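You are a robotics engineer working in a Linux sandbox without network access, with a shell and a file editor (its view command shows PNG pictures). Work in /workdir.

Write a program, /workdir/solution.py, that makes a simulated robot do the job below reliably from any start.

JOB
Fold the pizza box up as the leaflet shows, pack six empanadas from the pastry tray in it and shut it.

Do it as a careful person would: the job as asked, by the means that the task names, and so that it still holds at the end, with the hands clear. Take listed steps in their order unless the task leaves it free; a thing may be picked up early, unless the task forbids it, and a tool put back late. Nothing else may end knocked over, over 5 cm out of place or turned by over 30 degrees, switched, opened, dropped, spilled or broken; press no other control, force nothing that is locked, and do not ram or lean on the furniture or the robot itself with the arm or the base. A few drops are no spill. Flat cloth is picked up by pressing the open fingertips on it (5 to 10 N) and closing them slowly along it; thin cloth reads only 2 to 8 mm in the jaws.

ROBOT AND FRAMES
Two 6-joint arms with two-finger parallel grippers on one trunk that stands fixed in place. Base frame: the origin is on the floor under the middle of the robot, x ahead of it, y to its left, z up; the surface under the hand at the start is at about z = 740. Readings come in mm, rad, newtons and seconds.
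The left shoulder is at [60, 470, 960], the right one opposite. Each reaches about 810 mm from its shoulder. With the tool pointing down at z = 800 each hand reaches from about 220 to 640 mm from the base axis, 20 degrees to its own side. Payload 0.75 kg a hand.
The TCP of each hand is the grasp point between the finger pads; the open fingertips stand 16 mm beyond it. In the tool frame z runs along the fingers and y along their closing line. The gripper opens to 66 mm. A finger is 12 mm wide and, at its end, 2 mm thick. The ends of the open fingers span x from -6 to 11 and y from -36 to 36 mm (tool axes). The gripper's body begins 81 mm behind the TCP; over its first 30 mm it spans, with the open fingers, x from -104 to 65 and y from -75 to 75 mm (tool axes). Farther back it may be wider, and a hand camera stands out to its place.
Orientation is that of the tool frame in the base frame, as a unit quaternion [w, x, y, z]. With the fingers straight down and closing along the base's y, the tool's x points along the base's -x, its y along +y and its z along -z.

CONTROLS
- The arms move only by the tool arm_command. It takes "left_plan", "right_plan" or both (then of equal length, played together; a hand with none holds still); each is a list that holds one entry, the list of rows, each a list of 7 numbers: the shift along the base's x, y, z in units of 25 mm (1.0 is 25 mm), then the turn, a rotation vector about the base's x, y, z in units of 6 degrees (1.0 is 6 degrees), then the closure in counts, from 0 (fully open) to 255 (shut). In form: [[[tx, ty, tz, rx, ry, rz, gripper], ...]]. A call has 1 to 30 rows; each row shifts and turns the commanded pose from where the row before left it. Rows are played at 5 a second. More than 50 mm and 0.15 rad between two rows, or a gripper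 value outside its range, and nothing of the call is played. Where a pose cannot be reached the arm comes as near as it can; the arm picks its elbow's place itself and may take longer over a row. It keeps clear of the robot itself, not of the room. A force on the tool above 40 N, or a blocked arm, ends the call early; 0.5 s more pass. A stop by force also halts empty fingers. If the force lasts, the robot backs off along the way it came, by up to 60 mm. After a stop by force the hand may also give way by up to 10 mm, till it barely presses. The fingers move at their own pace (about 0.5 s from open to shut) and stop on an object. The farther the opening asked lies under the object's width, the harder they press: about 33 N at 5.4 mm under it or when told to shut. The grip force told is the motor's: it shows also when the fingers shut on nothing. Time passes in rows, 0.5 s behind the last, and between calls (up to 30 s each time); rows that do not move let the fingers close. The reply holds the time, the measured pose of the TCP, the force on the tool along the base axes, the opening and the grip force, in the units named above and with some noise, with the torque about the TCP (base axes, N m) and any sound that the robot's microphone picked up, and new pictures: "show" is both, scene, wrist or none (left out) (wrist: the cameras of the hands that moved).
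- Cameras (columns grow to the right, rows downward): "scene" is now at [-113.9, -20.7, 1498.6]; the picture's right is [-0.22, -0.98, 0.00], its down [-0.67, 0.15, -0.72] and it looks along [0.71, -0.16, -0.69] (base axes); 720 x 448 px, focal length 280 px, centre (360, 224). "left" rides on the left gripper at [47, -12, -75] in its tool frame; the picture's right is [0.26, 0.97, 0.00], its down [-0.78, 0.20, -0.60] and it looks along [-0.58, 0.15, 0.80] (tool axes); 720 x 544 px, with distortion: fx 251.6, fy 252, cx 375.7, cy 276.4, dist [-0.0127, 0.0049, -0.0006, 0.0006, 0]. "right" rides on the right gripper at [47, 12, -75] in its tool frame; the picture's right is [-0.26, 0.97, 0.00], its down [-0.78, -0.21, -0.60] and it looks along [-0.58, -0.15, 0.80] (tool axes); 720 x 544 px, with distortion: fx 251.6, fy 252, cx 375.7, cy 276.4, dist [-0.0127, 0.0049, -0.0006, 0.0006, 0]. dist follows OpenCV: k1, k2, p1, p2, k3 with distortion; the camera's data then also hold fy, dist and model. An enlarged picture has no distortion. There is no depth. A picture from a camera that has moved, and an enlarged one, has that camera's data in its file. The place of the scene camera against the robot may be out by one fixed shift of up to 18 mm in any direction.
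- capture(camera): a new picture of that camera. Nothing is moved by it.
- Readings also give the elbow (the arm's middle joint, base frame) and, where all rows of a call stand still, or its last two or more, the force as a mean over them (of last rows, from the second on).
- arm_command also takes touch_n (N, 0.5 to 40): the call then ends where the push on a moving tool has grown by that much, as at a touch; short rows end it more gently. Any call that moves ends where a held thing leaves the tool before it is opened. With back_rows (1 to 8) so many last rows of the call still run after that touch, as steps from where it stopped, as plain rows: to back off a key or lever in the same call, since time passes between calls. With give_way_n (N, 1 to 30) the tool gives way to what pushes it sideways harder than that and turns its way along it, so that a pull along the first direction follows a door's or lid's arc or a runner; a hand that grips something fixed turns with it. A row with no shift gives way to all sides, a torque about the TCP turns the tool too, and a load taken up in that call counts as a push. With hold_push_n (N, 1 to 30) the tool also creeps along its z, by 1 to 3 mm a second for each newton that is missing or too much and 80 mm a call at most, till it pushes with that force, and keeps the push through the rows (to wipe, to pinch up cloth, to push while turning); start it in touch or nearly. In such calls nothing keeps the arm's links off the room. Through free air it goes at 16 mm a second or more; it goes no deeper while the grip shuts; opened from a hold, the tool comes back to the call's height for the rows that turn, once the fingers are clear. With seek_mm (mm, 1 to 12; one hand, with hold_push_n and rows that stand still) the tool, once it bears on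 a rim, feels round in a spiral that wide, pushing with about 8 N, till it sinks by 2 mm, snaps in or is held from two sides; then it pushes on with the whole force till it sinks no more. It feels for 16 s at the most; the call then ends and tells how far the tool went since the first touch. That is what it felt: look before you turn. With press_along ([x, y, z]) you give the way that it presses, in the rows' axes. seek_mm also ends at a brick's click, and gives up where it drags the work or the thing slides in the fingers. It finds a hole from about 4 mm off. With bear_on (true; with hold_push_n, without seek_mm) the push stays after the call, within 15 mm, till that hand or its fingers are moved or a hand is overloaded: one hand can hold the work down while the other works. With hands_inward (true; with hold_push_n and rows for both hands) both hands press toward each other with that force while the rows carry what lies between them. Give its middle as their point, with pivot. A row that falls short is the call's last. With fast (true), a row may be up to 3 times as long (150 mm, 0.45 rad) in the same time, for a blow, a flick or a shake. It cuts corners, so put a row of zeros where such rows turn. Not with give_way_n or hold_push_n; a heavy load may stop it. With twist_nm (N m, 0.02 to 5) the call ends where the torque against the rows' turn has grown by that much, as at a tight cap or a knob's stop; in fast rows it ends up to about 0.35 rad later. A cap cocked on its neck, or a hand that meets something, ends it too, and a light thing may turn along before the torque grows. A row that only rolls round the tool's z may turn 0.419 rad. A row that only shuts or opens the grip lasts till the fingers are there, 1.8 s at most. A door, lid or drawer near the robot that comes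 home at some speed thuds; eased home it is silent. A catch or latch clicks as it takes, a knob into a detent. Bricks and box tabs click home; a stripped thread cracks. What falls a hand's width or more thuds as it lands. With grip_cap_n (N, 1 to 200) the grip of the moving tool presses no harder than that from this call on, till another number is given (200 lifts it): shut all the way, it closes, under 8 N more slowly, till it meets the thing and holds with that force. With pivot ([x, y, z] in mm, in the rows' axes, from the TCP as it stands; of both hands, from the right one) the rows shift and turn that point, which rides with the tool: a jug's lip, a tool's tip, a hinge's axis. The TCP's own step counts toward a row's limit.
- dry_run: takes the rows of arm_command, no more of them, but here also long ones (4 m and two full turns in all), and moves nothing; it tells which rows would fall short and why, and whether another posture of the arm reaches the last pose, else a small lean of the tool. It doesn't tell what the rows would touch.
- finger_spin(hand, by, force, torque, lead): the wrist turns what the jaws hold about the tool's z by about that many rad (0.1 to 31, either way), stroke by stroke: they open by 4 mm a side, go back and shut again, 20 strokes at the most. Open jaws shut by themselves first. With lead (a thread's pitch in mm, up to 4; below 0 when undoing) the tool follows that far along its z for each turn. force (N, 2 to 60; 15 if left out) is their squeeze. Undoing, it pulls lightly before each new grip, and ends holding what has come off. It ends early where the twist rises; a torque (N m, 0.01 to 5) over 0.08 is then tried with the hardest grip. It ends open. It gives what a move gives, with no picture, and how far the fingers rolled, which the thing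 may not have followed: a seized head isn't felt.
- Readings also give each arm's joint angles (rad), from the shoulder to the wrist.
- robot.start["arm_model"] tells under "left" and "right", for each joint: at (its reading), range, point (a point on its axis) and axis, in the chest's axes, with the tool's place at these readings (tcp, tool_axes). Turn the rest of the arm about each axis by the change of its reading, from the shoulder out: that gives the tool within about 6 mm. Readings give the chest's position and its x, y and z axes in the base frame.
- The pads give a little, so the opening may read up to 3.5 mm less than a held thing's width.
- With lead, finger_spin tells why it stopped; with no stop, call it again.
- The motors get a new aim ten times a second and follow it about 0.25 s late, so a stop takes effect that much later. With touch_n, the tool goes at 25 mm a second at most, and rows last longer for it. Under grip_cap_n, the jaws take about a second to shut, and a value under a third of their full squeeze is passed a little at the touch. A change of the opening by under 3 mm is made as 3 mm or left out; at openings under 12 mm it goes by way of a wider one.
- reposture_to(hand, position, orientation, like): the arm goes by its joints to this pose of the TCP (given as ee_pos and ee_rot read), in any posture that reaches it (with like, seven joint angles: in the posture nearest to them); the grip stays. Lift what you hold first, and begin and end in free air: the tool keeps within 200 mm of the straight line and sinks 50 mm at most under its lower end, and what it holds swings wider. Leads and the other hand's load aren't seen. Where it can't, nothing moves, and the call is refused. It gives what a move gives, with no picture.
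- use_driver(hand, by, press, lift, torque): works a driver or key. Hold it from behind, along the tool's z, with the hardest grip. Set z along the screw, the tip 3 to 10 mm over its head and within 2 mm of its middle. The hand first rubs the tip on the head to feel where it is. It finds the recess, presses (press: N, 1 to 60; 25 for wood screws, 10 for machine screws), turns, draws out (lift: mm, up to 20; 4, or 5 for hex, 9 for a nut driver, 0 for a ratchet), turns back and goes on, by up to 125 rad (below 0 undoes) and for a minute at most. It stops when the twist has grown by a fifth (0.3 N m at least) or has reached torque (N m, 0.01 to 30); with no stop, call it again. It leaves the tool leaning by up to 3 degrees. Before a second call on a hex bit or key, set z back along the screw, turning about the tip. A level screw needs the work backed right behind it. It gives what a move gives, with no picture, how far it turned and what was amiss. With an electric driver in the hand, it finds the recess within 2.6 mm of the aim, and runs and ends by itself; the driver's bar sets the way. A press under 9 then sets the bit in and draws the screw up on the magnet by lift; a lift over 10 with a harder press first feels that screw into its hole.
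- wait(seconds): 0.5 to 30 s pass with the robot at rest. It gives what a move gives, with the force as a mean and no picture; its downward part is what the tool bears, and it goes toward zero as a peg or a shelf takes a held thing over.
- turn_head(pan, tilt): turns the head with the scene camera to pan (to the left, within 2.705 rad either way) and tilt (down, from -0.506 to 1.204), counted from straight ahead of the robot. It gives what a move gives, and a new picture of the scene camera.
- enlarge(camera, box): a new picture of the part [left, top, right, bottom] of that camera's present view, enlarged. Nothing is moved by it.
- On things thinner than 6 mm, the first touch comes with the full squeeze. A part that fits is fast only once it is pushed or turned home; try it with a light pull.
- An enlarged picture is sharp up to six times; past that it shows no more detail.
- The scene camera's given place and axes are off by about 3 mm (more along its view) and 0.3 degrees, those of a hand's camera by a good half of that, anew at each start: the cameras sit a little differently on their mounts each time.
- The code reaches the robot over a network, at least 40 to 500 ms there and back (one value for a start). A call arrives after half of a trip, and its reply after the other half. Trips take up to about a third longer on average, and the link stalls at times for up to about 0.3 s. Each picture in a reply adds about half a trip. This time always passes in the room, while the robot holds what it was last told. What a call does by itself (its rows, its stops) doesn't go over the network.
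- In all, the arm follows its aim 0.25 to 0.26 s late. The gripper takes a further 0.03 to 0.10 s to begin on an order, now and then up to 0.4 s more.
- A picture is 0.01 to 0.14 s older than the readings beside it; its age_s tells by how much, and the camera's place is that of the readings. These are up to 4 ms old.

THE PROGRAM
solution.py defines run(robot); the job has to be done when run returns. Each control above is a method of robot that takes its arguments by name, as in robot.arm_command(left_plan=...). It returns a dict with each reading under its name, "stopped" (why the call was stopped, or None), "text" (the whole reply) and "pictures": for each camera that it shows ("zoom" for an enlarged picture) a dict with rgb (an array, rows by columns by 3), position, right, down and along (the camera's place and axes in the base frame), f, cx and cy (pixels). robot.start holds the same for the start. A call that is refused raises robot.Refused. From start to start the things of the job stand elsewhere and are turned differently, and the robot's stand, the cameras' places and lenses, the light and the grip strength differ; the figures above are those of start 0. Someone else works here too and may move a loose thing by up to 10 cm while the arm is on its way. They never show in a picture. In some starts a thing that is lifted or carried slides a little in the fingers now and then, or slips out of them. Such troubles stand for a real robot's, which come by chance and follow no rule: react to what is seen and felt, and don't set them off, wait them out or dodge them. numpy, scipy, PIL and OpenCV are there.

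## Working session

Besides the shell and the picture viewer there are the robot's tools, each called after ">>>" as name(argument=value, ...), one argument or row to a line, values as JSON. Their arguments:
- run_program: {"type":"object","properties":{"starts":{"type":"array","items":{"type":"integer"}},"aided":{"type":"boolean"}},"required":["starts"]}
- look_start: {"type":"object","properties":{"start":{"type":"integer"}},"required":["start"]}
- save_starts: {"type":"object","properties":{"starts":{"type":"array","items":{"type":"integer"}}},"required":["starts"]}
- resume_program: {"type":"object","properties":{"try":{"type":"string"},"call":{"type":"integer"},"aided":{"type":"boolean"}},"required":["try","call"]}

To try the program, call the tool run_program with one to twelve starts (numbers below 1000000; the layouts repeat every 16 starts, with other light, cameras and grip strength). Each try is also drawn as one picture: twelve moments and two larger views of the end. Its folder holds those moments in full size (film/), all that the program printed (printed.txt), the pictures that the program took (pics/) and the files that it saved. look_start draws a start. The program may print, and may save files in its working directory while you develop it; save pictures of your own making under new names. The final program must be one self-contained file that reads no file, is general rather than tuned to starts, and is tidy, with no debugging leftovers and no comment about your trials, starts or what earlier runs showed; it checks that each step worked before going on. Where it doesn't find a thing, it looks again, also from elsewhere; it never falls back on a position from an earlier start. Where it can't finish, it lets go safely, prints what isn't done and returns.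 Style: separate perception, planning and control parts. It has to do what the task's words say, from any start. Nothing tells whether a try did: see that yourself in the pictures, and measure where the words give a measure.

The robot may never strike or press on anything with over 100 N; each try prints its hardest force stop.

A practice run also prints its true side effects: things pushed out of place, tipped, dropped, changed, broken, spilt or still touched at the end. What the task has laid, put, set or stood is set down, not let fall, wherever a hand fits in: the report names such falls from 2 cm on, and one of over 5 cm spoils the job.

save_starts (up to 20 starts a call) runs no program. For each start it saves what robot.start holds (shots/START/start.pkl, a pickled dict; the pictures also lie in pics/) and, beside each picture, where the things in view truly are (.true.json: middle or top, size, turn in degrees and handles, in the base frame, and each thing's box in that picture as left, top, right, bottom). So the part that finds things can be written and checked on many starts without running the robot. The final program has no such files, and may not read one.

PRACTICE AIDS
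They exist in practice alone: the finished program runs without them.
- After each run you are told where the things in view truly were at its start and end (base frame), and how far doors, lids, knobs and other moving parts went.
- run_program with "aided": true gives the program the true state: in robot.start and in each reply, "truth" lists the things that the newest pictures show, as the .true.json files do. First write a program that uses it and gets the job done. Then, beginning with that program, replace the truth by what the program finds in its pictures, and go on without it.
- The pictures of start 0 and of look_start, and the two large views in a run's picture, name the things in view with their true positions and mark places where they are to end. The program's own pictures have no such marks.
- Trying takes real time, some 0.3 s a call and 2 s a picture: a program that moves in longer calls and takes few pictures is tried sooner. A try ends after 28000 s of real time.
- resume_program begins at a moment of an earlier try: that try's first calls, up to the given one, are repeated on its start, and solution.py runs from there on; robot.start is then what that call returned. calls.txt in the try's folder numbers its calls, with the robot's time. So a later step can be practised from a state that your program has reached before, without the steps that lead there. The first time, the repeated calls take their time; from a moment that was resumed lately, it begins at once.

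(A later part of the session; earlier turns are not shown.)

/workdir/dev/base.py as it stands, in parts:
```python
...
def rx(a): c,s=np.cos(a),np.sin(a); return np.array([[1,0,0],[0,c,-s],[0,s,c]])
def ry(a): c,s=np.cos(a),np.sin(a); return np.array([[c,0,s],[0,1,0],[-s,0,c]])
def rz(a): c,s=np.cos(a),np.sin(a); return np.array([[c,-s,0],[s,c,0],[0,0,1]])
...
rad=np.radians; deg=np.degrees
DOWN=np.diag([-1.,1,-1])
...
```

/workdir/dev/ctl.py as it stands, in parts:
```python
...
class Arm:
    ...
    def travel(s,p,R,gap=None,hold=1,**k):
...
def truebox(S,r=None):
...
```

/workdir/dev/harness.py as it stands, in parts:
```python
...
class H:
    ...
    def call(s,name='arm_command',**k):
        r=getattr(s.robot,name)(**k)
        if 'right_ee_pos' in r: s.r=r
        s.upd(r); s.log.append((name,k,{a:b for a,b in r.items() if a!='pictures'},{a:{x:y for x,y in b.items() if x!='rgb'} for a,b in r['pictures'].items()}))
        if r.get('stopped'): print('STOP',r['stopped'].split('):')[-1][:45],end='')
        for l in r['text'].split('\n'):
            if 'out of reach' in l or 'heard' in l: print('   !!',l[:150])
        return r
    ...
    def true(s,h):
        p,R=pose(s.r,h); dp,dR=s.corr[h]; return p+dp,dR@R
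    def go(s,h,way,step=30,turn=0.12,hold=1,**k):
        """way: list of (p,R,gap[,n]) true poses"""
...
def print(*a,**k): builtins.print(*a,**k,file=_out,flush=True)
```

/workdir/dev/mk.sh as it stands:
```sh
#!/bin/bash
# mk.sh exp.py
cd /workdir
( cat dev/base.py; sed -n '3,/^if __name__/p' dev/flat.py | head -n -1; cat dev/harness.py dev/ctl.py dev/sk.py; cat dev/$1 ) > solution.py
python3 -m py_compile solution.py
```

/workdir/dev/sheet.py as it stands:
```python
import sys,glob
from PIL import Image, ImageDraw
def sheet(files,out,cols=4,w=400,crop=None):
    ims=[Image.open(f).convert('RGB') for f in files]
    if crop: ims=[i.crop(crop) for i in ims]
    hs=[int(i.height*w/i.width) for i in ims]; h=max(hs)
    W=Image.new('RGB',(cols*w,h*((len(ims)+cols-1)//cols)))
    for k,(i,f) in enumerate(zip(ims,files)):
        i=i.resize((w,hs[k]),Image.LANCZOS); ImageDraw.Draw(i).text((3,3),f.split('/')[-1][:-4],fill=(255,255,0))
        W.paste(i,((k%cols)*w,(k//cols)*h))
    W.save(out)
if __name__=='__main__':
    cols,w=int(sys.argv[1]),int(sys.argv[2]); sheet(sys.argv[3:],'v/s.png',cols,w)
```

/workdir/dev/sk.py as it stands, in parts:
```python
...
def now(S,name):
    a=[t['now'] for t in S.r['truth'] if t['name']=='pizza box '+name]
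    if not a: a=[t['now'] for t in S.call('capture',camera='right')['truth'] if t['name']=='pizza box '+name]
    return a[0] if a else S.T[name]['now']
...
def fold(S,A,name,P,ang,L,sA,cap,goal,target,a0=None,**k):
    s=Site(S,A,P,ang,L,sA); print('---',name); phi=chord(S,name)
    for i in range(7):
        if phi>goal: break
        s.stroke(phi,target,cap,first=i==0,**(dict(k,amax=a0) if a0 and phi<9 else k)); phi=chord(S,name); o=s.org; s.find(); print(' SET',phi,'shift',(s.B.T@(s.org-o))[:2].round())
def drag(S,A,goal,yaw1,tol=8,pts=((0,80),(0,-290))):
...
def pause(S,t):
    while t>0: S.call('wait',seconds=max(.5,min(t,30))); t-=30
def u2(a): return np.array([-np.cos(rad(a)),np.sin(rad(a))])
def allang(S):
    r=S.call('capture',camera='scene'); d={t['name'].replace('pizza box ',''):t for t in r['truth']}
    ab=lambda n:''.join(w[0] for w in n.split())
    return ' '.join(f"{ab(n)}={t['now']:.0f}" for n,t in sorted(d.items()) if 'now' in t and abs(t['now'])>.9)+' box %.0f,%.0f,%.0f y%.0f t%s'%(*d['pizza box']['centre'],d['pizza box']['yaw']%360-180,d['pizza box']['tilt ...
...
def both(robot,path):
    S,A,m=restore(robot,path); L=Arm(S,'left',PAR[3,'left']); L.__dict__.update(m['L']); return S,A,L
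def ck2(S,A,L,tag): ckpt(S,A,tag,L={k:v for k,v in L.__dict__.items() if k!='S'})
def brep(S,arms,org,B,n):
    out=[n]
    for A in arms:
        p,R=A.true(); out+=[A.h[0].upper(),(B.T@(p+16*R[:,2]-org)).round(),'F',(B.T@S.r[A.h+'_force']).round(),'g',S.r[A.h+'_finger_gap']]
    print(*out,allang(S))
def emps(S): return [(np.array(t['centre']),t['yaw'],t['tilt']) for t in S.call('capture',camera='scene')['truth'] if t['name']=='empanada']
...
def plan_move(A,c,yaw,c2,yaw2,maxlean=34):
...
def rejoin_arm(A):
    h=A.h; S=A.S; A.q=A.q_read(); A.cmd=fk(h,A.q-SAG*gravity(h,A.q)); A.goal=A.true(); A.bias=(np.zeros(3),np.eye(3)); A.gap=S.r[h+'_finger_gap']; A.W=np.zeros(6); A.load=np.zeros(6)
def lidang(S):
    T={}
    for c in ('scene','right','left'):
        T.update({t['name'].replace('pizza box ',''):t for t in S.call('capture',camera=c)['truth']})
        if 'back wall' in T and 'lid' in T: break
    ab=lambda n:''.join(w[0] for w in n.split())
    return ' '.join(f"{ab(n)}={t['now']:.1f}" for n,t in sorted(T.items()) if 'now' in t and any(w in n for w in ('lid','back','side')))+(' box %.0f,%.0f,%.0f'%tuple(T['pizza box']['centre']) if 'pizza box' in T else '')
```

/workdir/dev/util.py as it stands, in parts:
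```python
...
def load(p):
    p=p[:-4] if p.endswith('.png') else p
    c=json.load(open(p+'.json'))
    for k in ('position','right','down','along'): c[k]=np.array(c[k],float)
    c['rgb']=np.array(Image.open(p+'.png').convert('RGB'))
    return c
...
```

View /workdir/v/s.png

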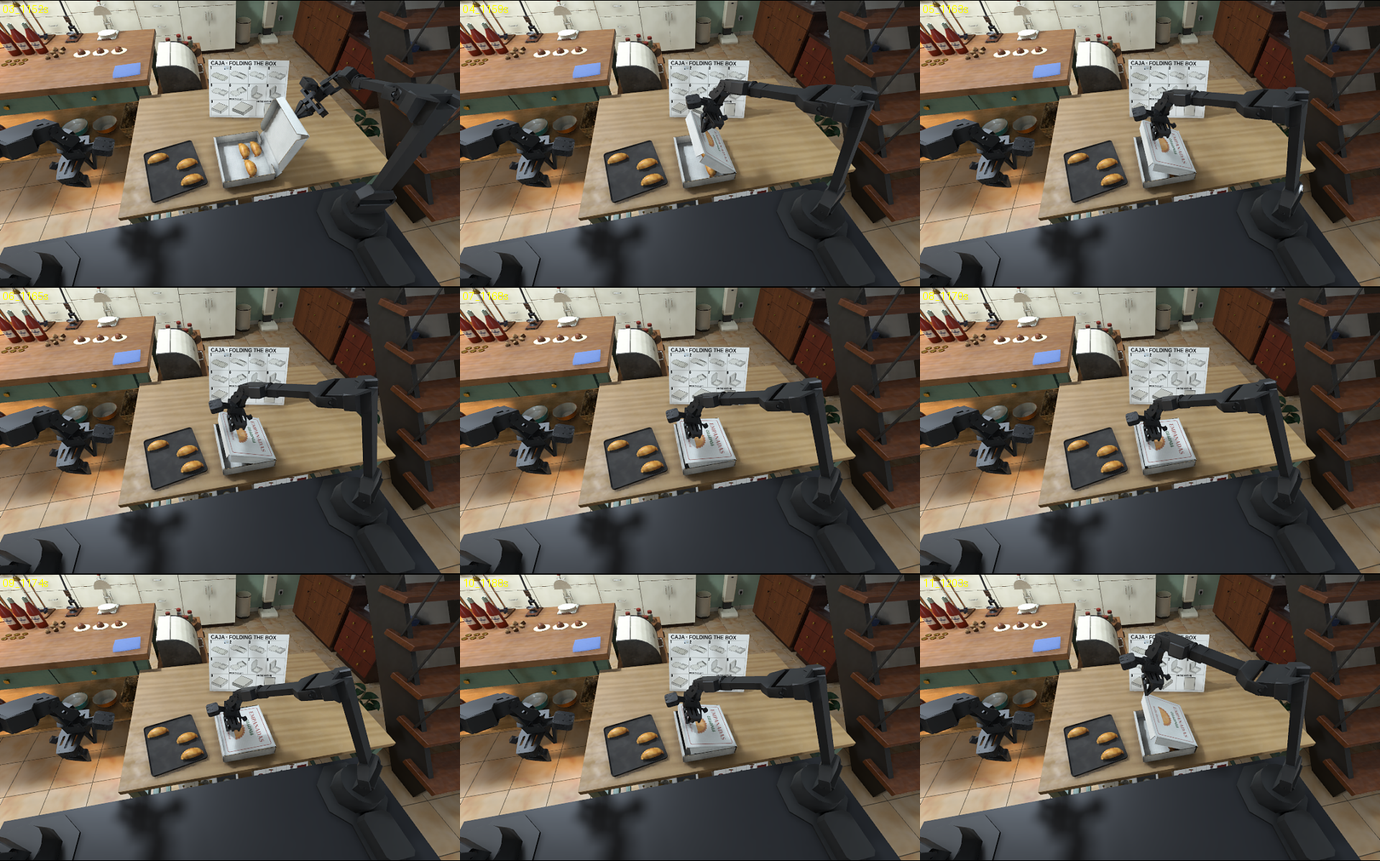

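```bash
cd /workdir; python3 - <<'E'
import pickle
log=pickle.load(open('runs/049_start3/log.pkl','rb'))
last=None
for n,k,r,_ in log[14:]:
    d={t['name'][10:]:t['now'] for t in r.get('truth',[]) if 'now' in t}
    s=' '.join(f'{a}={d[a]}' for a in ('back wall','lid','wall top','inner wall','front wall','lid flap') if a in d)
    if s!=last and s: print(r.get('time_s'),n[:4],k.get('camera',''),s)
    last=s
print([t for t in log[-1][2]['truth'] if 'lid' in t['name']][:2])
E
```

```text
None capt scene back wall=90.5 lid=29.8 wall top=87.0 lid flap=100.7
1158.9 arm_  back wall=90.5 lid=41.9 wall top=87.0 inner wall=92.1 front wall=89.4 lid flap=100.7
None capt scene back wall=90.5 lid=42.0 wall top=87.0 inner wall=92.1 front wall=89.4 lid flap=100.7
1160.6 arm_  lid=50.1 wall top=87.0 inner wall=92.1 front wall=89.4 lid flap=100.7
None capt left lid=50.1 wall top=87.0 front wall=89.4 lid flap=100.7
1162.7 arm_  lid=58.0 wall top=87.0 front wall=89.4 lid flap=100.7
1164.7 arm_  lid=65.9 wall top=87.0 front wall=89.4 lid flap=100.7
1166.7 arm_  lid=74.1 wall top=87.0 front wall=89.4 lid flap=100.7
1168.4 arm_  lid=80.3 wall top=87.0 front wall=89.4 lid flap=100.7
1170.2 arm_  lid=85.5 wall top=87.0 front wall=89.4 lid flap=100.7
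None capt scene lid=85.6 wall top=87.0 front wall=89.4 lid flap=100.7
1171.8 arm_  lid=89.9 wall top=87.0 front wall=89.4 lid flap=100.6
None capt right lid=89.9 wall top=87.0 inner wall=92.2 front wall=89.4 lid flap=100.6
1173.5 arm_  lid=91.5 wall top=87.0 inner wall=92.2 front wall=89.4 lid flap=101.1
1184.5 wait  lid=91.5 wall top=87.0 inner wall=92.2 front wall=89.4 lid flap=101.8
1186.0 arm_  lid=88.6 wall top=87.0 inner wall=92.2 front wall=89.4 lid flap=100.6
None capt scene back wall=89.5 lid=88.6 wall top=87.0 inner wall=92.2 front wall=89.4 lid flap=100.6
1188.3 arm_  back wall=86.1 lid=79.9 wall top=87.0 inner wall=92.2 front wall=89.4 lid flap=100.6
None capt scene lid=79.9 wall top=87.0 inner wall=92.2 front wall=89.4 lid flap=100.6
None capt right lid=79.8 wall top=87.0 front wall=89.4 lid flap=100.6
1192.2 arm_  lid=64.3 wall top=87.0 front wall=89.4 lid flap=100.6
None capt scene back wall=83.0 lid=64.3 wall top=87.0 front wall=89.4 lid flap=100.6
[{'name': 'pizza box lid flap', 'centre': [427.0, -125.0, 887.0], 'handles': [[427.0, -120.0, 875.0]], 'moves': 'turns', 'axis': [-1.0, -0.01, 0.0], 'pivot': [427.0, -133.0, 905.0], 'now': 100.6, 'shut_open': [90.0, 0.0]}, {'name': 'pizza box lid', 'centre': [428.0, -222.0, 848.0], 'moves': 'turns', 'axis': [-1.0, -0.01, 0.0], 'pivot': [429.0, -312.0, 790.0], 'now': 64.3, 'shut_open': [90.0, 0.0]}]
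```

```bash
cd /workdir; cat > dev/e38.py <<'E'
def run(robot):
    S,A,L=both(robot,'/workdir/runs/049_start3/ck_shut.pkl')
    org,yaw=truebox(S); B=rz(rad(yaw)); print(lidang(S))
    def tip(Y,z,lean=45,N=0):
        R=B@rx(rad(lean))@rz(rad(90))@DOWN; return org+B@[0,Y,z]-16*R[:,2],R,0,np.r_[0,0,-N,0,0,0]
    def on(bw,l,s=188,N=0):
        P=np.array([-111.6,1.5])+49.3*u2(bw)+s*u2(bw+l)+2*u2(bw+l-90); return tip(*P,np.interp(bw+l,[60,150],[45,15]),N)
    def rep(n): p,R=A.true(); print(n,(B.T@(p+16*R[:,2]-org)).round(),(B.T@S.r['right_force']).round(),lidang(S))
    for wait,N in ((240,8),(2,22),(2,22)):
        A.go([on(90,45)],free=True); A.go([on(90,l) for l in range(50,91,5)]+[on(90,90,N=N)],hold=3); rep('press'); pause(S,wait); rep('wait')
        A.go([on(90,90),on(90,87)]); p,R=A.goal; A.go([(p+[0,0,200],R,0)],step=12); rep('off')
E
bash dev/mk.sh e38.py
```

```text
(no output)
```

>>> resume_program(
  try="runs/049_start3",
  call=687,
  aided=true,
)

```text
start 3: the program ran to its end; ended at 1488 s after 49 calls; force stops 0; side effects: none; picture: runs/050_start3/film.png
truly, at the start (base frame, mm): pizza box middle [447.0, -328.0, 741.0], turned -178.0 degrees; empanada middle [448.0, 58.0, 758.0], turned -75.0 degrees; pizza box inside top [447.0, -330.0, 743.0], turned -178.0 degrees; empanada middle [367.0, 41.0, 758.0], turned -81.0 degrees; empanada middle [529.0, 75.0, 758.0], turned -82.0 degrees; empanada middle [506.0, 189.0, 758.0], turned -76.0 degrees; empanada middle [343.0, 155.0, 758.0], turned -74.0 degrees; empanada middle [424.0, 172.0, 758.0], turned -80.0 degrees; pastry tray middle [437.0, 115.0, 746.0], turned -78.0 degrees; pizza box right front ear middle [291.0, -197.0, 741.0], turned to 0.0 degrees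 (shut 90.0, open 0.0); pizza box wall top middle [440.0, -164.0, 741.0], turned to -0.0 degrees (shut 90.0, open 0.0); pizza box inner wall middle [439.0, -137.0, 741.0], turned to 0.0 degrees (shut 90.0, open 0.0); pizza box front wall middle [442.0, -192.0, 741.0], turned to -0.0 degrees (shut 90.0, open 0.0); pizza box right side middle [296.0, -334.0, 741.0], turned to 0.0 degrees (shut 90.0, open 0.0); pizza box left front ear middle [592.0, -185.0, 741.0], turned to 0.0 degrees (shut 90.0, open 0.0); pizza box right back ear middle [302.0, -470.0, 741.0], turned to 0.0 degrees (shut 90.0, open 0.0)
truly, at the end (base frame, mm): pizza box middle [428.0, -194.0, 741.0], turned -179.0 degrees; empanada middle [479.0, -274.0, 757.0], turned -179.0 degrees; pizza box inside top [428.0, -196.0, 743.0], turned -179.0 degrees; empanada middle [478.0, -216.0, 757.0], turned -179.0 degrees; empanada middle [374.0, -221.0, 757.0], turned -177.0 degrees; empanada middle [364.0, 43.0, 758.0], turned -81.0 degrees; empanada middle [452.0, 61.0, 758.0], turned -75.0 degrees; empanada middle [509.0, 191.0, 758.0], turned -76.0 degrees; pizza box lid flap middle [427.0, -118.0, 873.0], turned to 100.6 degrees (shut 90.0, open 0.0); pizza box lid middle [428.0, -218.0, 841.0], turned to 67.5 degrees (shut 90.0, open 0.0); pizza box wall top middle [426.0, -86.0, 791.0], turned to 87.0 degrees (shut 90.0, open 0.0); pizza box right lid wing middle [306.0, -207.0, 826.0], turned to 90.0 degrees (shut 90.0, open 0.0); pizza box left lid wing middle [549.0, -204.0, 826.0], turned to 93.2 degrees (shut 90.0, open 0.0); pizza box front wall middle [426.0, -83.0, 766.0], turned to 89.4 degrees (shut 90.0, open 0.0); pizza box right side middle [301.0, -196.0, 766.0], turned to 89.6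 degrees (shut 90.0, open 0.0); pizza box left side middle [554.0, -193.0, 766.0], turned to 89.6 degrees (shut 90.0, open 0.0)
truly, parts that move: pizza box right front ear turns from 90 (shut) to 0 (open) degrees: 0 at the start, 0 to 0 on the way, 0 at the end; pizza box wall top turns from 90 (shut) to 0 (open) degrees: -0 at the start, -0 to 93.2 on the way, 87 at the end; pizza box inner wall turns from 90 (shut) to 0 (open) degrees: 0 at the start, 0 to 92.2 on the way, 92.2 at the end; pizza box front wall turns from 90 (shut) to 0 (open) degrees: -0 at the start, -0 to 89.4 on the way, 89.4 at the end; pizza box right side turns from 90 (shut) to 0 (open) degrees: 0 at the start, 0 to 89.6 on the way, 89.6 at the end; pizza box left front ear turns from 90 (shut) to 0 (open) degrees: 0 at the start, 0 to 0 on the way, 0 at the end; pizza box right back ear turns from 90 (shut) to 0 (open) degrees: 0 at the start, 0 to 90 on the way, 90 at the end; pizza box back wall turns from 90 (shut) to 0 (open) degrees: 15.1 at the start, 15.1 to 90.5 on the way, 83.8 at the end
```

```bash
cd /workdir; cut -c1-200 runs/050_start3/out.txt
```

```text
llw=94.9 l=64.3 lf=100.6 rlw=90.0 rs=89.4 box 428,-194,741
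press [-3. 75. 50.] [2. 2. 7.] bw=87.6 llw=94.5 ls=89.6 l=94.3 lf=100.7 rlw=90.0 rs=89.6 box 428,-194,741
wait [-3. 75. 49.] [ 0.  1. 12.] bw=87.6 llw=93.3 ls=89.6 l=94.4 lf=101.7 rlw=90.0 rs=89.6 box 428,-194,741
off [ -1.  76. 263.] [-0. -1. -3.] llw=93.3 ls=89.6 l=67.5 lf=100.6 rlw=90.0 rs=89.6 box 428,-194,741
press [-2. 73. 49.] [ 5.  4. 24.] llw=93.3 ls=89.6 l=94.4 lf=101.2 rlw=90.0 rs=89.6 box 428,-195,741
wait [-2. 73. 49.] [ 4.  4. 22.] llw=93.2 ls=89.6 l=94.4 lf=101.6 rlw=90.0 rs=89.6 box 428,-195,741
off [  1.  75. 262.] [-1. -1. -3.] llw=93.2 ls=89.6 l=67.5 lf=100.6 rlw=90.0 rs=89.6 box 428,-194,741
press [-3. 73. 49.] [ 6.  5. 24.] llw=93.2 ls=89.6 l=94.3 lf=101.4 rlw=90.0 rs=89.6 box 428,-194,741
wait [-3. 73. 49.] [ 6.  4. 25.] bw=87.7 llw=93.2 ls=89.6 l=94.3 lf=101.6 rlw=90.0 rs=89.6 box 428,-194,741
off [  1.  75. 262.] [ 0.  0. -2.] llw=93.2 ls=89.6 l=67.5 lf=100.6 rlw=90.0 rs=89.6 box 428,-194,741
```

```bash
cd /workdir; grep -nE " 80[5-8]\.[0-9] s" runs/046_start3/calls.txt; cat >> dev/sk.py <<'E'
def lift_back(S,A,L,top=72):
    org,yaw=truebox(S); B=rz(rad(yaw)); rep=lambda n:brep(S,(A,L),org,B,n)
    RL=B@rx(rad(-33))@rz(rad(-90))@DOWN
    def Lt(z,g,N=0,back=0): return org+B@[-126.5,40,z]-(16+back)*RL[:,2],RL,g,np.r_[0,0,-N,0,0,0]
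    L.travel(*Lt(30,36,back=90)[:3]); L.go([Lt(30,36,back=45)],free=True); L.go([Lt(30,36)],free=True); L.go([Lt(30,36)],free=True)
    L.go([Lt(30,0)],hold=5,grip_cap_n=25); L.go([Lt(30,0,10)])
    def Rt(phi,g,up=0,s=150):
        Q=B@rx(rad(-phi)); R=B@rx(rad(-phi*.42))@ry(rad(7))@rz(rad(90))@DOWN
        return org+B@[0,-111.6,1.5]+Q@[-119,-49.3-s,24]-(8+up)*R[:,2],R,g
    A.travel(*Rt(0,26,80)); A.go([Rt(0,26,35)],free=True); A.go([Rt(0,26)],free=True); A.go([Rt(0,0)],hold=5,grip_cap_n=8)
    A.go([Rt(f,0) for f in np.linspace(0,top,14)[1:]],step=12); rep('top'); pause(S,8)
    A.go([Rt(f,0) for f in np.linspace(top,26,8)[1:]]); A.go([Rt(26,26)],hold=2,grip_cap_n=200); A.go([Rt(26,26,70)]); print(lidang(S))
    p,R=L.goal; L.go([(p,R,0),(p,R,30)],hold=3,grip_cap_n=200); L.go([(p-60*R[:,2],R,30)]); print(allang(S))
def move_emp(S,A,a,b,cap=4):
    up=lambda q,z,g:(q[0]+[0,0,z],q[1],g); G=lambda:S.r[A.h+'_finger_gap']
    A.travel(*up(a,90,66)); A.go([up(a,40,66)],free=True); A.go([up(a,8,66)],free=True); A.go([up(a,0,62)],free=True)
    r=A.go([up(a,0,0)],hold=8,grip_cap_n=cap)
    for i in range(5):
        g=G(); A.go([],hold=2)
        if abs(g-G())<.5: break
    print(' grip',G(),i,end='')
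    r=A.go([up(a,90,0)]); print(' up',G(),end='')
    r=A.travel(*up(b,90,0)); A.go([up(b,25,0)],free=True); A.go([up(b,8,0)],free=True); r=A.go([up(b,0,0)]); print(' down',G())
    A.go([up(b,0,56)],hold=2,grip_cap_n=200); A.go([up(b,90,56)])
Lhome=(np.array([300,330,960.]),rz(rad(-90))@DOWN,66); Rhome=(np.array([380,-250,1000.]),DOWN,66)
def pack(S,A,L):
    L.travel(*Lhome); A.travel(*Rhome)
    E=sorted(emps(S),key=lambda e:np.hypot(e[0][0]-60,e[0][1]+470)); first=E[0]
    for e,(X,Y) in zip(E,[(52,-62),(-52,-62),(52,-4),(-52,-4),(52,54),(-52,54)]):
        org,yaw=truebox(S); B=rz(rad(yaw)); slot=org+B@[X,Y,17]; m=plan_move(A,e[0],e[1],slot,yaw)
        if m is None:
            k=plan_move(L,e[0],e[1],first[0],first[1]); print('relay',k[3],end=''); move_emp(S,L,k[1],k[2]); L.travel(*Lhome)
            e=min(emps(S),key=lambda e:np.linalg.norm(e[0]-first[0])); m=plan_move(A,e[0],e[1],slot,yaw)
        print('pack',m[3],org[:2].round(),end=''); move_emp(S,A,m[1],m[2]); A.travel(*Rhome)
    org,yaw=truebox(S); print([((B.T@(e[0]-org)).round(),e[1],e[2]) for e in emps(S)],allang(S))
E
cat > dev/e39.py <<'E'
def run(robot):
    S,A,L=both(robot,'/workdir/runs/046_start3/ck_w2.pkl')
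    fold(S,A,'lid flap',(0,-374),90,41.2,1,11,54,104,wait=8,amax=46,a0=10)
    L.travel(np.array([330,60,960.]),rz(rad(-90))@DOWN,30)
    drag(S,A,np.array([430,-215]),0,pts=((0,30),(0,-290)))
    lift_back(S,A,L); ck2(S,A,L,'back')
    pack(S,A,L); ck2(S,A,L,'packed')
E
bash dev/mk.sh e39.py
```

```text
437:437 805.5 s arm_command
438:438 806.8 s arm_command
439:439 807.0 s capture
440:440 807.1 s capture
```

>>> resume_program(
  try="runs/046_start3",
  call=438,
  aided=true,
)

```text
start 3: the program crashed; ended at 1173 s after 210 calls; force stops 0; side effects: none; picture: runs/051_start3/film.png
truly, at the start (base frame, mm): pizza box middle [447.0, -328.0, 741.0], turned -178.0 degrees; empanada middle [448.0, 58.0, 758.0], turned -75.0 degrees; pizza box inside top [447.0, -330.0, 743.0], turned -178.0 degrees; empanada middle [367.0, 41.0, 758.0], turned -81.0 degrees; empanada middle [529.0, 75.0, 758.0], turned -82.0 degrees; empanada middle [506.0, 189.0, 758.0], turned -76.0 degrees; empanada middle [343.0, 155.0, 758.0], turned -74.0 degrees; empanada middle [424.0, 172.0, 758.0], turned -80.0 degrees; pastry tray middle [437.0, 115.0, 746.0], turned -78.0 degrees; pizza box right front ear middle [291.0, -197.0, 741.0], turned to 0.0 degrees (shut 90.0, open 0.0); pizza box wall top middle [440.0, -164.0, 741.0], turned to -0.0 degrees (shut 90.0, open 0.0); pizza box inner wall middle [439.0, -137.0, 741.0], turned to 0.0 degrees (shut 90.0, open 0.0); pizza box front wall middle [442.0, -192.0, 741.0], turned to -0.0 degrees (shut 90.0, open 0.0); pizza box right side middle [296.0, -334.0, 741.0], turned to 0.0 degrees (shut 90.0, open 0.0); pizza box left front ear middle [592.0, -185.0, 741.0], turned to 0.0 degrees (shut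 90.0, open 0.0); pizza box right back ear middle [302.0, -470.0, 741.0], turned to 0.0 degrees (shut 90.0, open 0.0)
truly, at the end (base frame, mm): pizza box middle [425.0, -204.0, 741.0], turned -179.0 degrees; empanada middle [479.0, -277.0, 757.0], turned 179.0 degrees; pizza box inside top [425.0, -206.0, 743.0], turned -179.0 degrees; empanada middle [375.0, -271.0, 757.0], turned -179.0 degrees; empanada middle [475.0, -210.0, 757.0], turned -179.0 degrees; empanada middle [371.0, -212.0, 757.0], turned -179.0 degrees; empanada middle [432.0, 173.0, 758.0], turned -77.0 degrees; empanada middle [515.0, 193.0, 758.0], turned -74.0 degrees; pizza box right back ear middle [329.0, -318.0, 766.0], turned to 84.2 degrees (shut 90.0, open 0.0); pizza box right side middle [299.0, -207.0, 766.0], turned to 89.5 degrees (shut 90.0, open 0.0); pizza box wall top middle [423.0, -96.0, 790.0], turned to 93.2 degrees (shut 90.0, open 0.0); pizza box back wall middle [429.0, -339.0, 750.0], turned to 20.5 degrees (shut 90.0, open 0.0); pizza box inner wall middle [423.0, -100.0, 766.0], turned to 86.0 degrees (shut 90.0, open 0.0); pizza box right front ear middle [325.0, -98.0, 766.0], turned to 89.6 degrees (shut 90.0, open 0.0); pizza box front wall middle [423.0, -93.0, 766.0], turned to 89.4 degrees (shut 90.0, open 0.0); pizza box left back ear middle [527.0, -313.0, 766.0], turned to 84.8 degrees (shut 90.0, open 0.0)
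truly, parts that move: pizza box right front ear turns from 90 (shut) to 0 (open) degrees: 0 at the start, 0 to 89.6 on the way, 89.6 at the end; pizza box wall top turns from 90 (shut) to 0 (open) degrees: -0 at the start, -0 to 93.3 on the way, 93.2 at the end; pizza box inner wall turns from 90 (shut) to 0 (open) degrees: 0 at the start, 0 to 86 on the way, 86 at the end; pizza box front wall turns from 90 (shut) to 0 (open) degrees: -0 at the start, -0 to 89.4 on the way, 89.4 at the end; pizza box right side turns from 90 (shut) to 0 (open) degrees: 0 at the start, 0 to 89.9 on the way, 89.5 at the end; pizza box left front ear turns from 90 (shut) to 0 (open) degrees: 0 at the start, 0 to 0 on the way, 0 at the end; pizza box right back ear turns from 90 (shut) to 0 (open) degrees: 0 at the start, 0 to 87.5 on the way, 84.2 at the end; pizza box left side turns from 90 (shut) to 0 (open) degrees: 89.6 at the start, 89.5 to 89.6 on the way, 89.6 at the end
Traceback (most recent call last):
  File "solution.py", line 573, in run
    pack(S,A,L); ck2(S,A,L,'packed')
    ~~~~^^^^^^^
  File "solution.py", line 565, in pack
    print('pack',m[3],org[:2].round(),end=''); move_emp(S,A,m[1],m[2]); A.travel(*Rhome)
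                 ~^^^
TypeError: 'NoneType' object is not subscriptable
```

```bash
cd /workdir; cut -c1-260 runs/051_start3/out.txt; tail -3 runs/051_start3/calls.txt; python3 - <<'E'
import pickle
E
```

```text
--- lid flap
 land 1.6,-1.3 F6 a=10 shut A 11.3,-0.3 r -2.6 g 51.1 n 11.2 F [-3. 19.] q5 49 llw=95.0 rlw=95.5 wt=93.2 fw=89.4 iw=85.9 | aim 59 roll A 10.9,1.3 r 44.7 g 40.6 n 0.1 F [ 2. 17.] q5 44  | SET 0.1 shift [-4.  2.]
 land -0.8,-0.2 F9 a=10 shut A 8.8,-0.4 r -2.6 g 48.7 n 6.2 F [-2. 22.] q5 49  | aim 59 roll A 9.8,1.2 r 44.6 g 41.2 n 0.0 F [-1. 17.] q5 44  | SET 0.1 shift [-0.  0.]
 land -0.5,0.0 F8 a=10 shut A 9.1,-0.4 r -2.2 g 49.1 n 9.5 F [-5. 23.] q5 49  | aim 59 roll A 10.1,1.4 r 44.7 g 40.0 n 0.0 F [-2. 17.] q5 44 lf=3.2 | SET 3.2 shift [0. 0.]
 land 1.3,-0.2 F9 a=10 shut A 9.8,-0.3 r -2.5 g 50.8 n 11.6 F [-5. 20.] q5 49  |STOP  the held thing left the tool; the commanded  aim 62 roll A 7.8,1.7 r 44.9 g 40.1 n 0.0 F [0. 7.] q5 44 lf=24.9 | SET 24.9 shift [7. 3.]
 land 0.6,0.6 F7 a=24 shut A 24.9,-0.4 r -0.8 g 59.5 n 6.8 F [-3. 20.] q5 46  |STOP  the held thing left the tool; the commanded  aim 104 roll A 19.6,0.9 r 44.3 g 33.1 n 0.1 F [ 0. 10.] q5 45 lf=95.6 | SET 52.0 shift [8. 1.]
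 land 0.2,-0.1 F9 a=36 shut A 36.2,0.0 r -0.8 g 60.0 n 0.1 F [-1. 19.] q5 44 lf=52.0 | aim 104 roll A 36.7,0.6 r 23.1 g 37.2 n 0.9 F [ 2. 18.] q5 35 lf=104.4 | SET 59.5 shift [0. 1.]
drag [ 413. -313.] 2.0
drag [ 432. -212.] 1.6
drag [ 426. -213.] 1.0
top R [-120. -157.  193.] F [-6. -6.  4.] g 3.1 L [-127.   40.   29.] F [ 3. -5. 12.] g 2.0 bw=60 fw=89 iw=86 llw=95 l=13 lf=59 rbe=88 rlw=95 rs=90 wt=93 box 426,-211,741 y1 t0
bw=20.8 llw=94.9 l=-1.4 lf=59.3 rbe=84.3 rlw=95.0 rs=89.5 box 426,-211,741
bw=21 fw=89 iw=86 l=-1 lf=59 rbe=84 rlw=95 rs=90 wt=93 box 426,-211,741 y1 t0
CKPT back t 971.9 calls 84
pack 4 [ 426. -211.] grip 45.8 0 up 45.1 down 45.1
relay 0 grip 45.6 0 up 45.5 down 45.5
pack 4 [ 426. -210.] grip 45.5 0 up 45.3 down 45.3
relay 0 grip 45.2 0 up 45.2 down 45.2
pack 4 [ 425. -209.] grip 45.9 1 up 45.6 down 45.6
relay -12 grip 45.5 1 up 45.3 down 45.3
pack 4 [ 425. -205.] grip 45.4 0 up 45.3 down 45.3
relay 0 grip 55.1 0 up 37.5 down 0.9
646 1169.7 s arm_command
647 1172.8 s arm_command
648 1172.9 s capture
```

```bash
cd /workdir; cat >> dev/sk.py <<'E'
def lidtools(S,A,L):
    org,yaw=truebox(S); B=rz(rad(yaw))
    def tip(Y,z,lean=45,F=(0,0),X=0):
        R=B@rx(rad(lean))@rz(rad(90))@DOWN; return org+B@[X,Y,z]-16*R[:,2],R,0,np.r_[B@[0,*F],0,0,0]
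    def on(bw,l,s=188,N=0):
        P=np.array([-111.6,1.5])+49.3*u2(bw)+s*u2(bw+l)+2*u2(bw+l-90); return tip(*P,np.interp(bw+l,[60,150],[45,30]),(0,-N))
    def Ltip(Y,z,F=(0,0),X=-20):
        R=B@rx(rad(-48))@DOWN; return org+B@[X,Y,z]-16*R[:,2],R,0,np.r_[B@[0,*F],0,0,0]
    def onflap(al,th,d=27,off=0,N=0,bw=89):
        P=np.array([-111.6,1.5])+49.3*u2(bw)+213.1*u2(180-al)+d*u2(180-al+th)+(2+off)*u2(90-al+th); return Ltip(*P,N*u2(-al))
    def rep(n):
        o=[n]
        for a in (A,L): p,R=a.true(); o+=[(B.T@(p+16*R[:,2]-org))[1:].round(),(B.T@S.r[a.h+'_force'])[1:].round()]
        print(*o,lidang(S))
    return tip,on,Ltip,onflap,rep
E
cat > dev/e40.py <<'E'
def run(robot):
    S,A,L=both(robot,'/workdir/runs/051_start3/ck_back.pkl'); rejoin_arm(A); rejoin_arm(L)
    L.travel(np.array([330,100,960.]),DOWN,0)
    A.travel(np.array([400,-400,1020.]),rz(rad(90))@DOWN,0)
    tip,on,Ltip,onflap,rep=lidtools(S,A,L)
    A.travel(*tip(-420,190)[:3]); A.go([tip(-400,90)],free=True); A.go([tip(-345,35)],free=True); rep('under')
    k0=(8,0); way=[]
    for k in ((30,8),(60,12),(90,12),(90,40),(90,68)):
        way+=[on(*(np.array(k0)+(np.array(k)-k0)*t)) for t in (.25,.5,.75,1)]; k0=k
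    A.go(way,step=15); rep('down'); ck2(S,A,L,'ajar')
    th=now(S,'lid flap')
    L.travel(*onflap(22,th,off=50)[:3]); L.go([onflap(22,th,off=20)],free=True); L.go([onflap(22,th,off=8)],free=True); L.go([onflap(22,th,off=0)],show='both'); rep('L on')
    p,R=A.goal; A.go([(p+[0,-30,50],R,0),tip(-150,140),tip(-135,40)]); A.go([tip(-122,40)],free=True); A.go([tip(-114,40)],free=True); rep('R back')
    for k in ((22,70,5),(21,80,6),(19,92,7),(16,104,8),(12,104,8),(8.5,102,8)):
        L.go([onflap(k[0],k[1],N=k[2])],step=4,show='wrist'); rep(k)
    L.go([onflap(8.5,102,off=0),onflap(8.5,102,off=12)],step=4); p,R=L.goal; L.go([(p+[0,60,60],R,0)]); rep('L off')
    A.go([tip(-135,40),tip(-140,130),on(90,72)]); A.go([on(90,80),on(90,90),on(90,90,N=10)],step=5,hold=3); rep('press')
    A.go([on(90,90),on(90,60)],show='both'); rep('off'); pause(S,30); rep('30 s'); pause(S,90); rep('120 s')
E
bash dev/mk.sh e40.py
```

```text
(no output)
```

>>> resume_program(
  try="runs/051_start3",
  call=647,
  aided=true,
)

```text
start 3: the program ran to its end; ended at 1356 s after 54 calls; force stops 2, the hardest at 40 N; side effects: emp tray was pushed out of place; emp box lid is still touched; picture: runs/052_start3/film.png
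truly, at the start (base frame, mm): pizza box middle [447.0, -328.0, 741.0], turned -178.0 degrees; empanada middle [448.0, 58.0, 758.0], turned -75.0 degrees; pizza box inside top [447.0, -330.0, 743.0], turned -178.0 degrees; empanada middle [367.0, 41.0, 758.0], turned -81.0 degrees; empanada middle [529.0, 75.0, 758.0], turned -82.0 degrees; empanada middle [506.0, 189.0, 758.0], turned -76.0 degrees; empanada middle [343.0, 155.0, 758.0], turned -74.0 degrees; empanada middle [424.0, 172.0, 758.0], turned -80.0 degrees; pastry tray middle [437.0, 115.0, 746.0], turned -78.0 degrees; pizza box right front ear middle [291.0, -197.0, 741.0], turned to 0.0 degrees (shut 90.0, open 0.0); pizza box wall top middle [440.0, -164.0, 741.0], turned to -0.0 degrees (shut 90.0, open 0.0); pizza box inner wall middle [439.0, -137.0, 741.0], turned to 0.0 degrees (shut 90.0, open 0.0); pizza box front wall middle [442.0, -192.0, 741.0], turned to -0.0 degrees (shut 90.0, open 0.0); pizza box right side middle [296.0, -334.0, 741.0], turned to 0.0 degrees (shut 90.0, open 0.0); pizza box left front ear middle [592.0, -185.0, 741.0], turned to 0.0 degrees (shut 90.0, open 0.0); pizza box right back ear middle [302.0, -470.0, 741.0], turned to 0.0 degrees (shut 90.0, open 0.0)
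truly, at the end (base frame, mm): pizza box middle [434.0, -48.0, 741.0], turned -173.0 degrees; empanada middle [493.0, -106.0, 757.0], turned -173.0 degrees; pizza box inside top [434.0, -50.0, 743.0], turned -173.0 degrees; empanada middle [387.0, -122.0, 757.0], turned -172.0 degrees; empanada middle [369.0, -59.0, 757.0], turned -170.0 degrees; empanada middle [534.0, 255.0, 758.0], turned -79.0 degrees; empanada middle [366.0, 227.0, 758.0], turned -76.0 degrees; empanada middle [433.0, 238.0, 758.0], turned -76.0 degrees; pizza box lid middle [447.0, -151.0, 882.0], turned to 55.2 degrees (shut 90.0, open 0.0); pizza box lid flap middle [440.0, -96.0, 988.0], turned to 51.8 degrees (shut 90.0, open 0.0); pizza box right lid wing middle [324.0, -147.0, 878.0], turned to 92.4 degrees (shut 90.0, open 0.0); pizza box wall top middle [420.0, 59.0, 790.0], turned to 92.1 degrees (shut 90.0, open 0.0); pizza box inner wall middle [420.0, 56.0, 766.0], turned to 87.0 degrees (shut 90.0, open 0.0); pizza box front wall middle [419.0, 63.0, 766.0], turned to 89.4 degrees (shut 90.0, open 0.0); pizza box right side middle [308.0, -64.0, 766.0], turned to 89.5 degrees (shut 90.0, open 0.0); pizza box left lid wing middle [565.0, -116.0, 878.0], turned to 91.7 degrees (shut 90.0, open 0.0)
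truly, parts that move: pizza box right front ear turns from 90 (shut) to 0 (open) degrees: 0 at the start, 0 to 0 on the way, 0 at the end; pizza box wall top turns from 90 (shut) to 0 (open) degrees: -0 at the start, -0 to 93.2 on the way, 92.1 at the end; pizza box inner wall turns from 90 (shut) to 0 (open) degrees: 0 at the start, 0 to 87 on the way, 87 at the end; pizza box front wall turns from 90 (shut) to 0 (open) degrees: -0 at the start, -0 to 89.4 on the way, 89.4 at the end; pizza box right side turns from 90 (shut) to 0 (open) degrees: 0 at the start, 0 to 89.8 on the way, 89.5 at the end; pizza box left front ear turns from 90 (shut) to 0 (open) degrees: 0 at the start, 0 to 0 on the way, 0 at the end; pizza box right back ear turns from 90 (shut) to 0 (open) degrees: 0 at the start, 0 to 89.4 on the way, 89.4 at the end; pizza box right lid wing turns from 90 (shut) to 0 (open) degrees: 95.5 at the start, 92.4 to 96.6 on the way, 92.4 at the end
```

```bash
cd /workdir; cut -c1-200 runs/052_start3/out.txt;  python3 dev/sheet.py 3 460 runs/052_start3/film/0[1-6]*
```

```text
under [-346.   35.] [-1.  1.] [311. 203.] [ 5. -1.] bw=20.6 lbe=84.8 llw=94.9 l=-1.5 lf=59.3 rbe=81.9 rlw=95.0 box 426,-206,741
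down [ 62. 123.] [-3.  2.] [311. 203.] [ 4. -1.] bw=90.5 llw=94.9 ls=89.5 l=67.9 lf=59.3 rlw=95.0 rs=89.4 box 426,-206,741
CKPT ajar t 1198.5 calls 10
L on [ 62. 123.] [-2.  1.] [109. 115.] [6. 2.] llw=94.9 l=68.1 lf=59.4 rlw=95.0 rs=89.4 box 426,-206,741
R back [-115.   40.] [-1. -4.] [108. 115.] [5. 2.] bw=90.4 llw=94.9 l=68.1 lf=59.6 rlw=95.0 rs=89.4 box 426,-206,741
(22, 70, 5) [-115.   40.] [-2. -3.] [106. 111.] [7. 3.] bw=90.3 ls=89.5 l=68.3 lf=69.8 rlw=95.0 rs=89.4 box 426,-206,741
(21, 80, 6) [-115.   40.] [-2. -4.] [103. 106.] [8. 2.] bw=90.1 ls=89.5 l=69.2 lf=79.2 rlw=95.0 rs=89.4 box 425,-206,741
(19, 92, 7) [-116.   40.] [-3. -4.] [98. 95.] [9. 3.] bw=88.3 ls=89.5 l=77.0 lf=85.5 rlw=95.0 rs=89.4 box 425,-206,741
(16, 104, 8) [-120.   39.] [-9. -4.] [97. 80.] [16.  4.] bw=86.7 l=84.4 lf=68.7 rlw=94.9 rs=89.4 box 427,-209,741
(12, 104, 8) [-122.   39.] [-10.  -4.] [96. 70.] [11.  6.] bw=86.9 l=87.1 lf=57.0 rlw=94.7 rs=89.4 box 429,-211,741
(8.5, 102, 8) [-123.   39.] [-11.  -4.] [97. 65.] [12.  9.] bw=87.1 l=88.7 lf=46.0 rlw=94.7 rs=89.4 box 430,-212,741
L off [-116.   39.] [-1. -3.] [172. 116.] [-5. -2.] bw=79.4 ls=89.5 l=59.2 lf=49.7 rlw=94.7 rs=89.4 box 430,-200,741
STOP  the force on the tool passed its limit at 40press [ 77. 117.] [-0. -0.] [172. 117.] [ 0. -0.] bw=70.6 l=57.5 lf=49.7 rlw=92.8 rs=89.4 box 433,-50,741
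off [ 53. 158.] [ 1. -3.] [172. 117.] [1. 1.] llw=91.8 l=55.3 lf=51.8 rlw=92.4 rs=89.5 box 434,-48,741
30 s [ 53. 158.] [-0. -3.] [172. 117.] [ 0. -0.] llw=91.7 l=55.2 lf=51.8 rlw=92.4 rs=89.5 box 434,-48,741
120 s [ 53. 159.] [ 1. -4.] [172. 117.] [1. 0.] llw=91.7 l=55.2 lf=51.8 rlw=92.4 rs=89.5 box 434,-48,741
```

View /workdir/v/s.png

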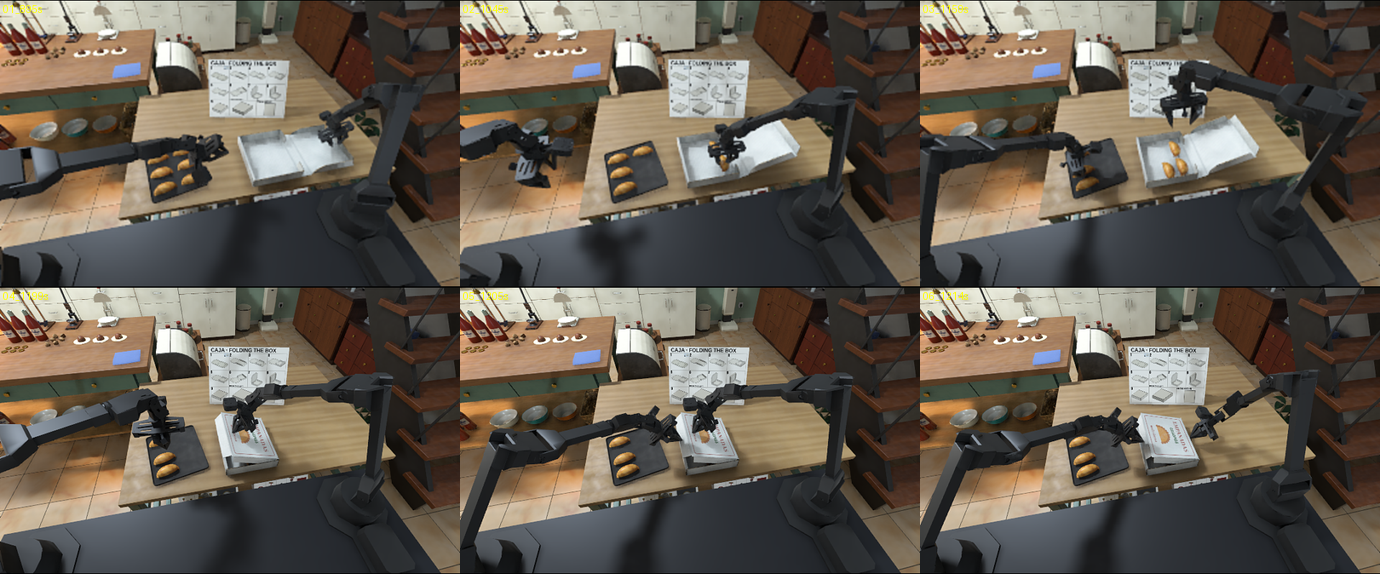

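```bash
cd /workdir; ls runs/052_start3/pics/*.png | tail -42 | xargs -n1 basename | tr '\n' ' '; python3 - <<'E'
import pickle
log=pickle.load(open('runs/052_start3/log.pkl','rb')) if 0 else None
E
python3 dev/sheet.py 3 480 $(ls runs/052_start3/pics/*left.png | tail -11 | head -6)
```

```text
721_scene.png 725_scene.png 728_scene.png 732_left.png 732_scene.png 733_scene.png 734_right.png 735_left.png 739_scene.png 740_right.png 741_left.png 742_scene.png 743_left.png 744_scene.png 745_left.png 746_scene.png 747_left.png 748_scene.png 749_left.png 750_scene.png 751_left.png 752_scene.png 755_scene.png 758_scene.png 759_right.png 759_scene.png 760_scene.png 761_right.png 762_left.png 764_scene.png 765_right.png 766_left.png 771_scene.png 772_right.png 773_left.png 
```

View /workdir/v/s.png

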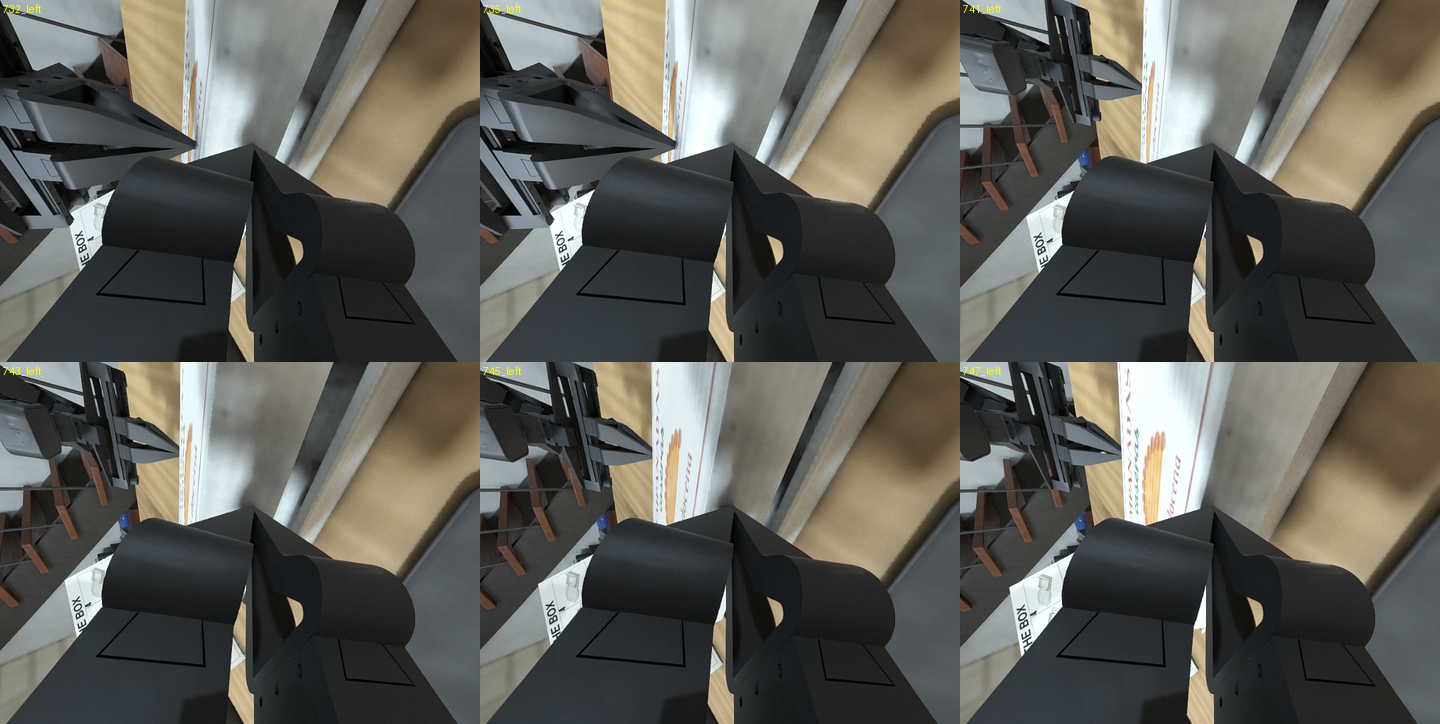

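```bash
cd /workdir; grep -nE " 119[6-9]\.[0-9] s" runs/052_start3/calls.txt; grep -n "" runs/052_start3/calls.txt | sed -n '736,743p'; cat > dev/e41.py <<'E'
def run(robot):
    S,A,L=both(robot,'/workdir/runs/052_start3/ck_ajar.pkl')
    tip,on,Ltip,onflap,rep=lidtools(S,A,L); th=now(S,'lid flap'); org,yaw=truebox(S); B=rz(rad(yaw))
    def rep(n):
        p,R=L.true(); t=B.T@(p+16*R[:,2]-org); T={t['name'][10:]:t for t in S.call('capture',camera='scene')['truth']+S.r['truth']}
        f=T['lid flap']; h=B.T@(np.array(f['pivot'])-org)
        print(n,t.round(1),(B.T@S.r['left_force']).round(),'d',np.linalg.norm((t-h)[1:]).round(1),'hinge',h.round(),'th',f['now'],'l',T['lid']['now'],T['pizza box']['centre'],T['pizza box']['yaw'])
        return np.linalg.norm((t-h)[1:])
    L.travel(*onflap(22,th,off=50)[:3]); L.go([onflap(22,th,off=20)],free=True); L.go([onflap(22,th,off=8)],free=True); L.go([onflap(22,th,off=0)],show='wrist'); rep('L on')
    p,R=A.goal; A.go([(p+[0,-30,50],R,0),tip(-150,140),tip(-135,44)]); A.go([tip(-122,44)],free=True); A.go([tip(-114,44)],free=True); rep('R back')
    for t in range(64,106,4):
        L.go([onflap(22,t,N=min(5,(t-56)/5))],step=4,show='wrist')
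        if rep(t)<15: break
    ck2(S,A,L,'tucked')
E
bash dev/mk.sh e41.py
```

```text
656:656 1198.5 s arm_command
657:657 1198.6 s capture
```

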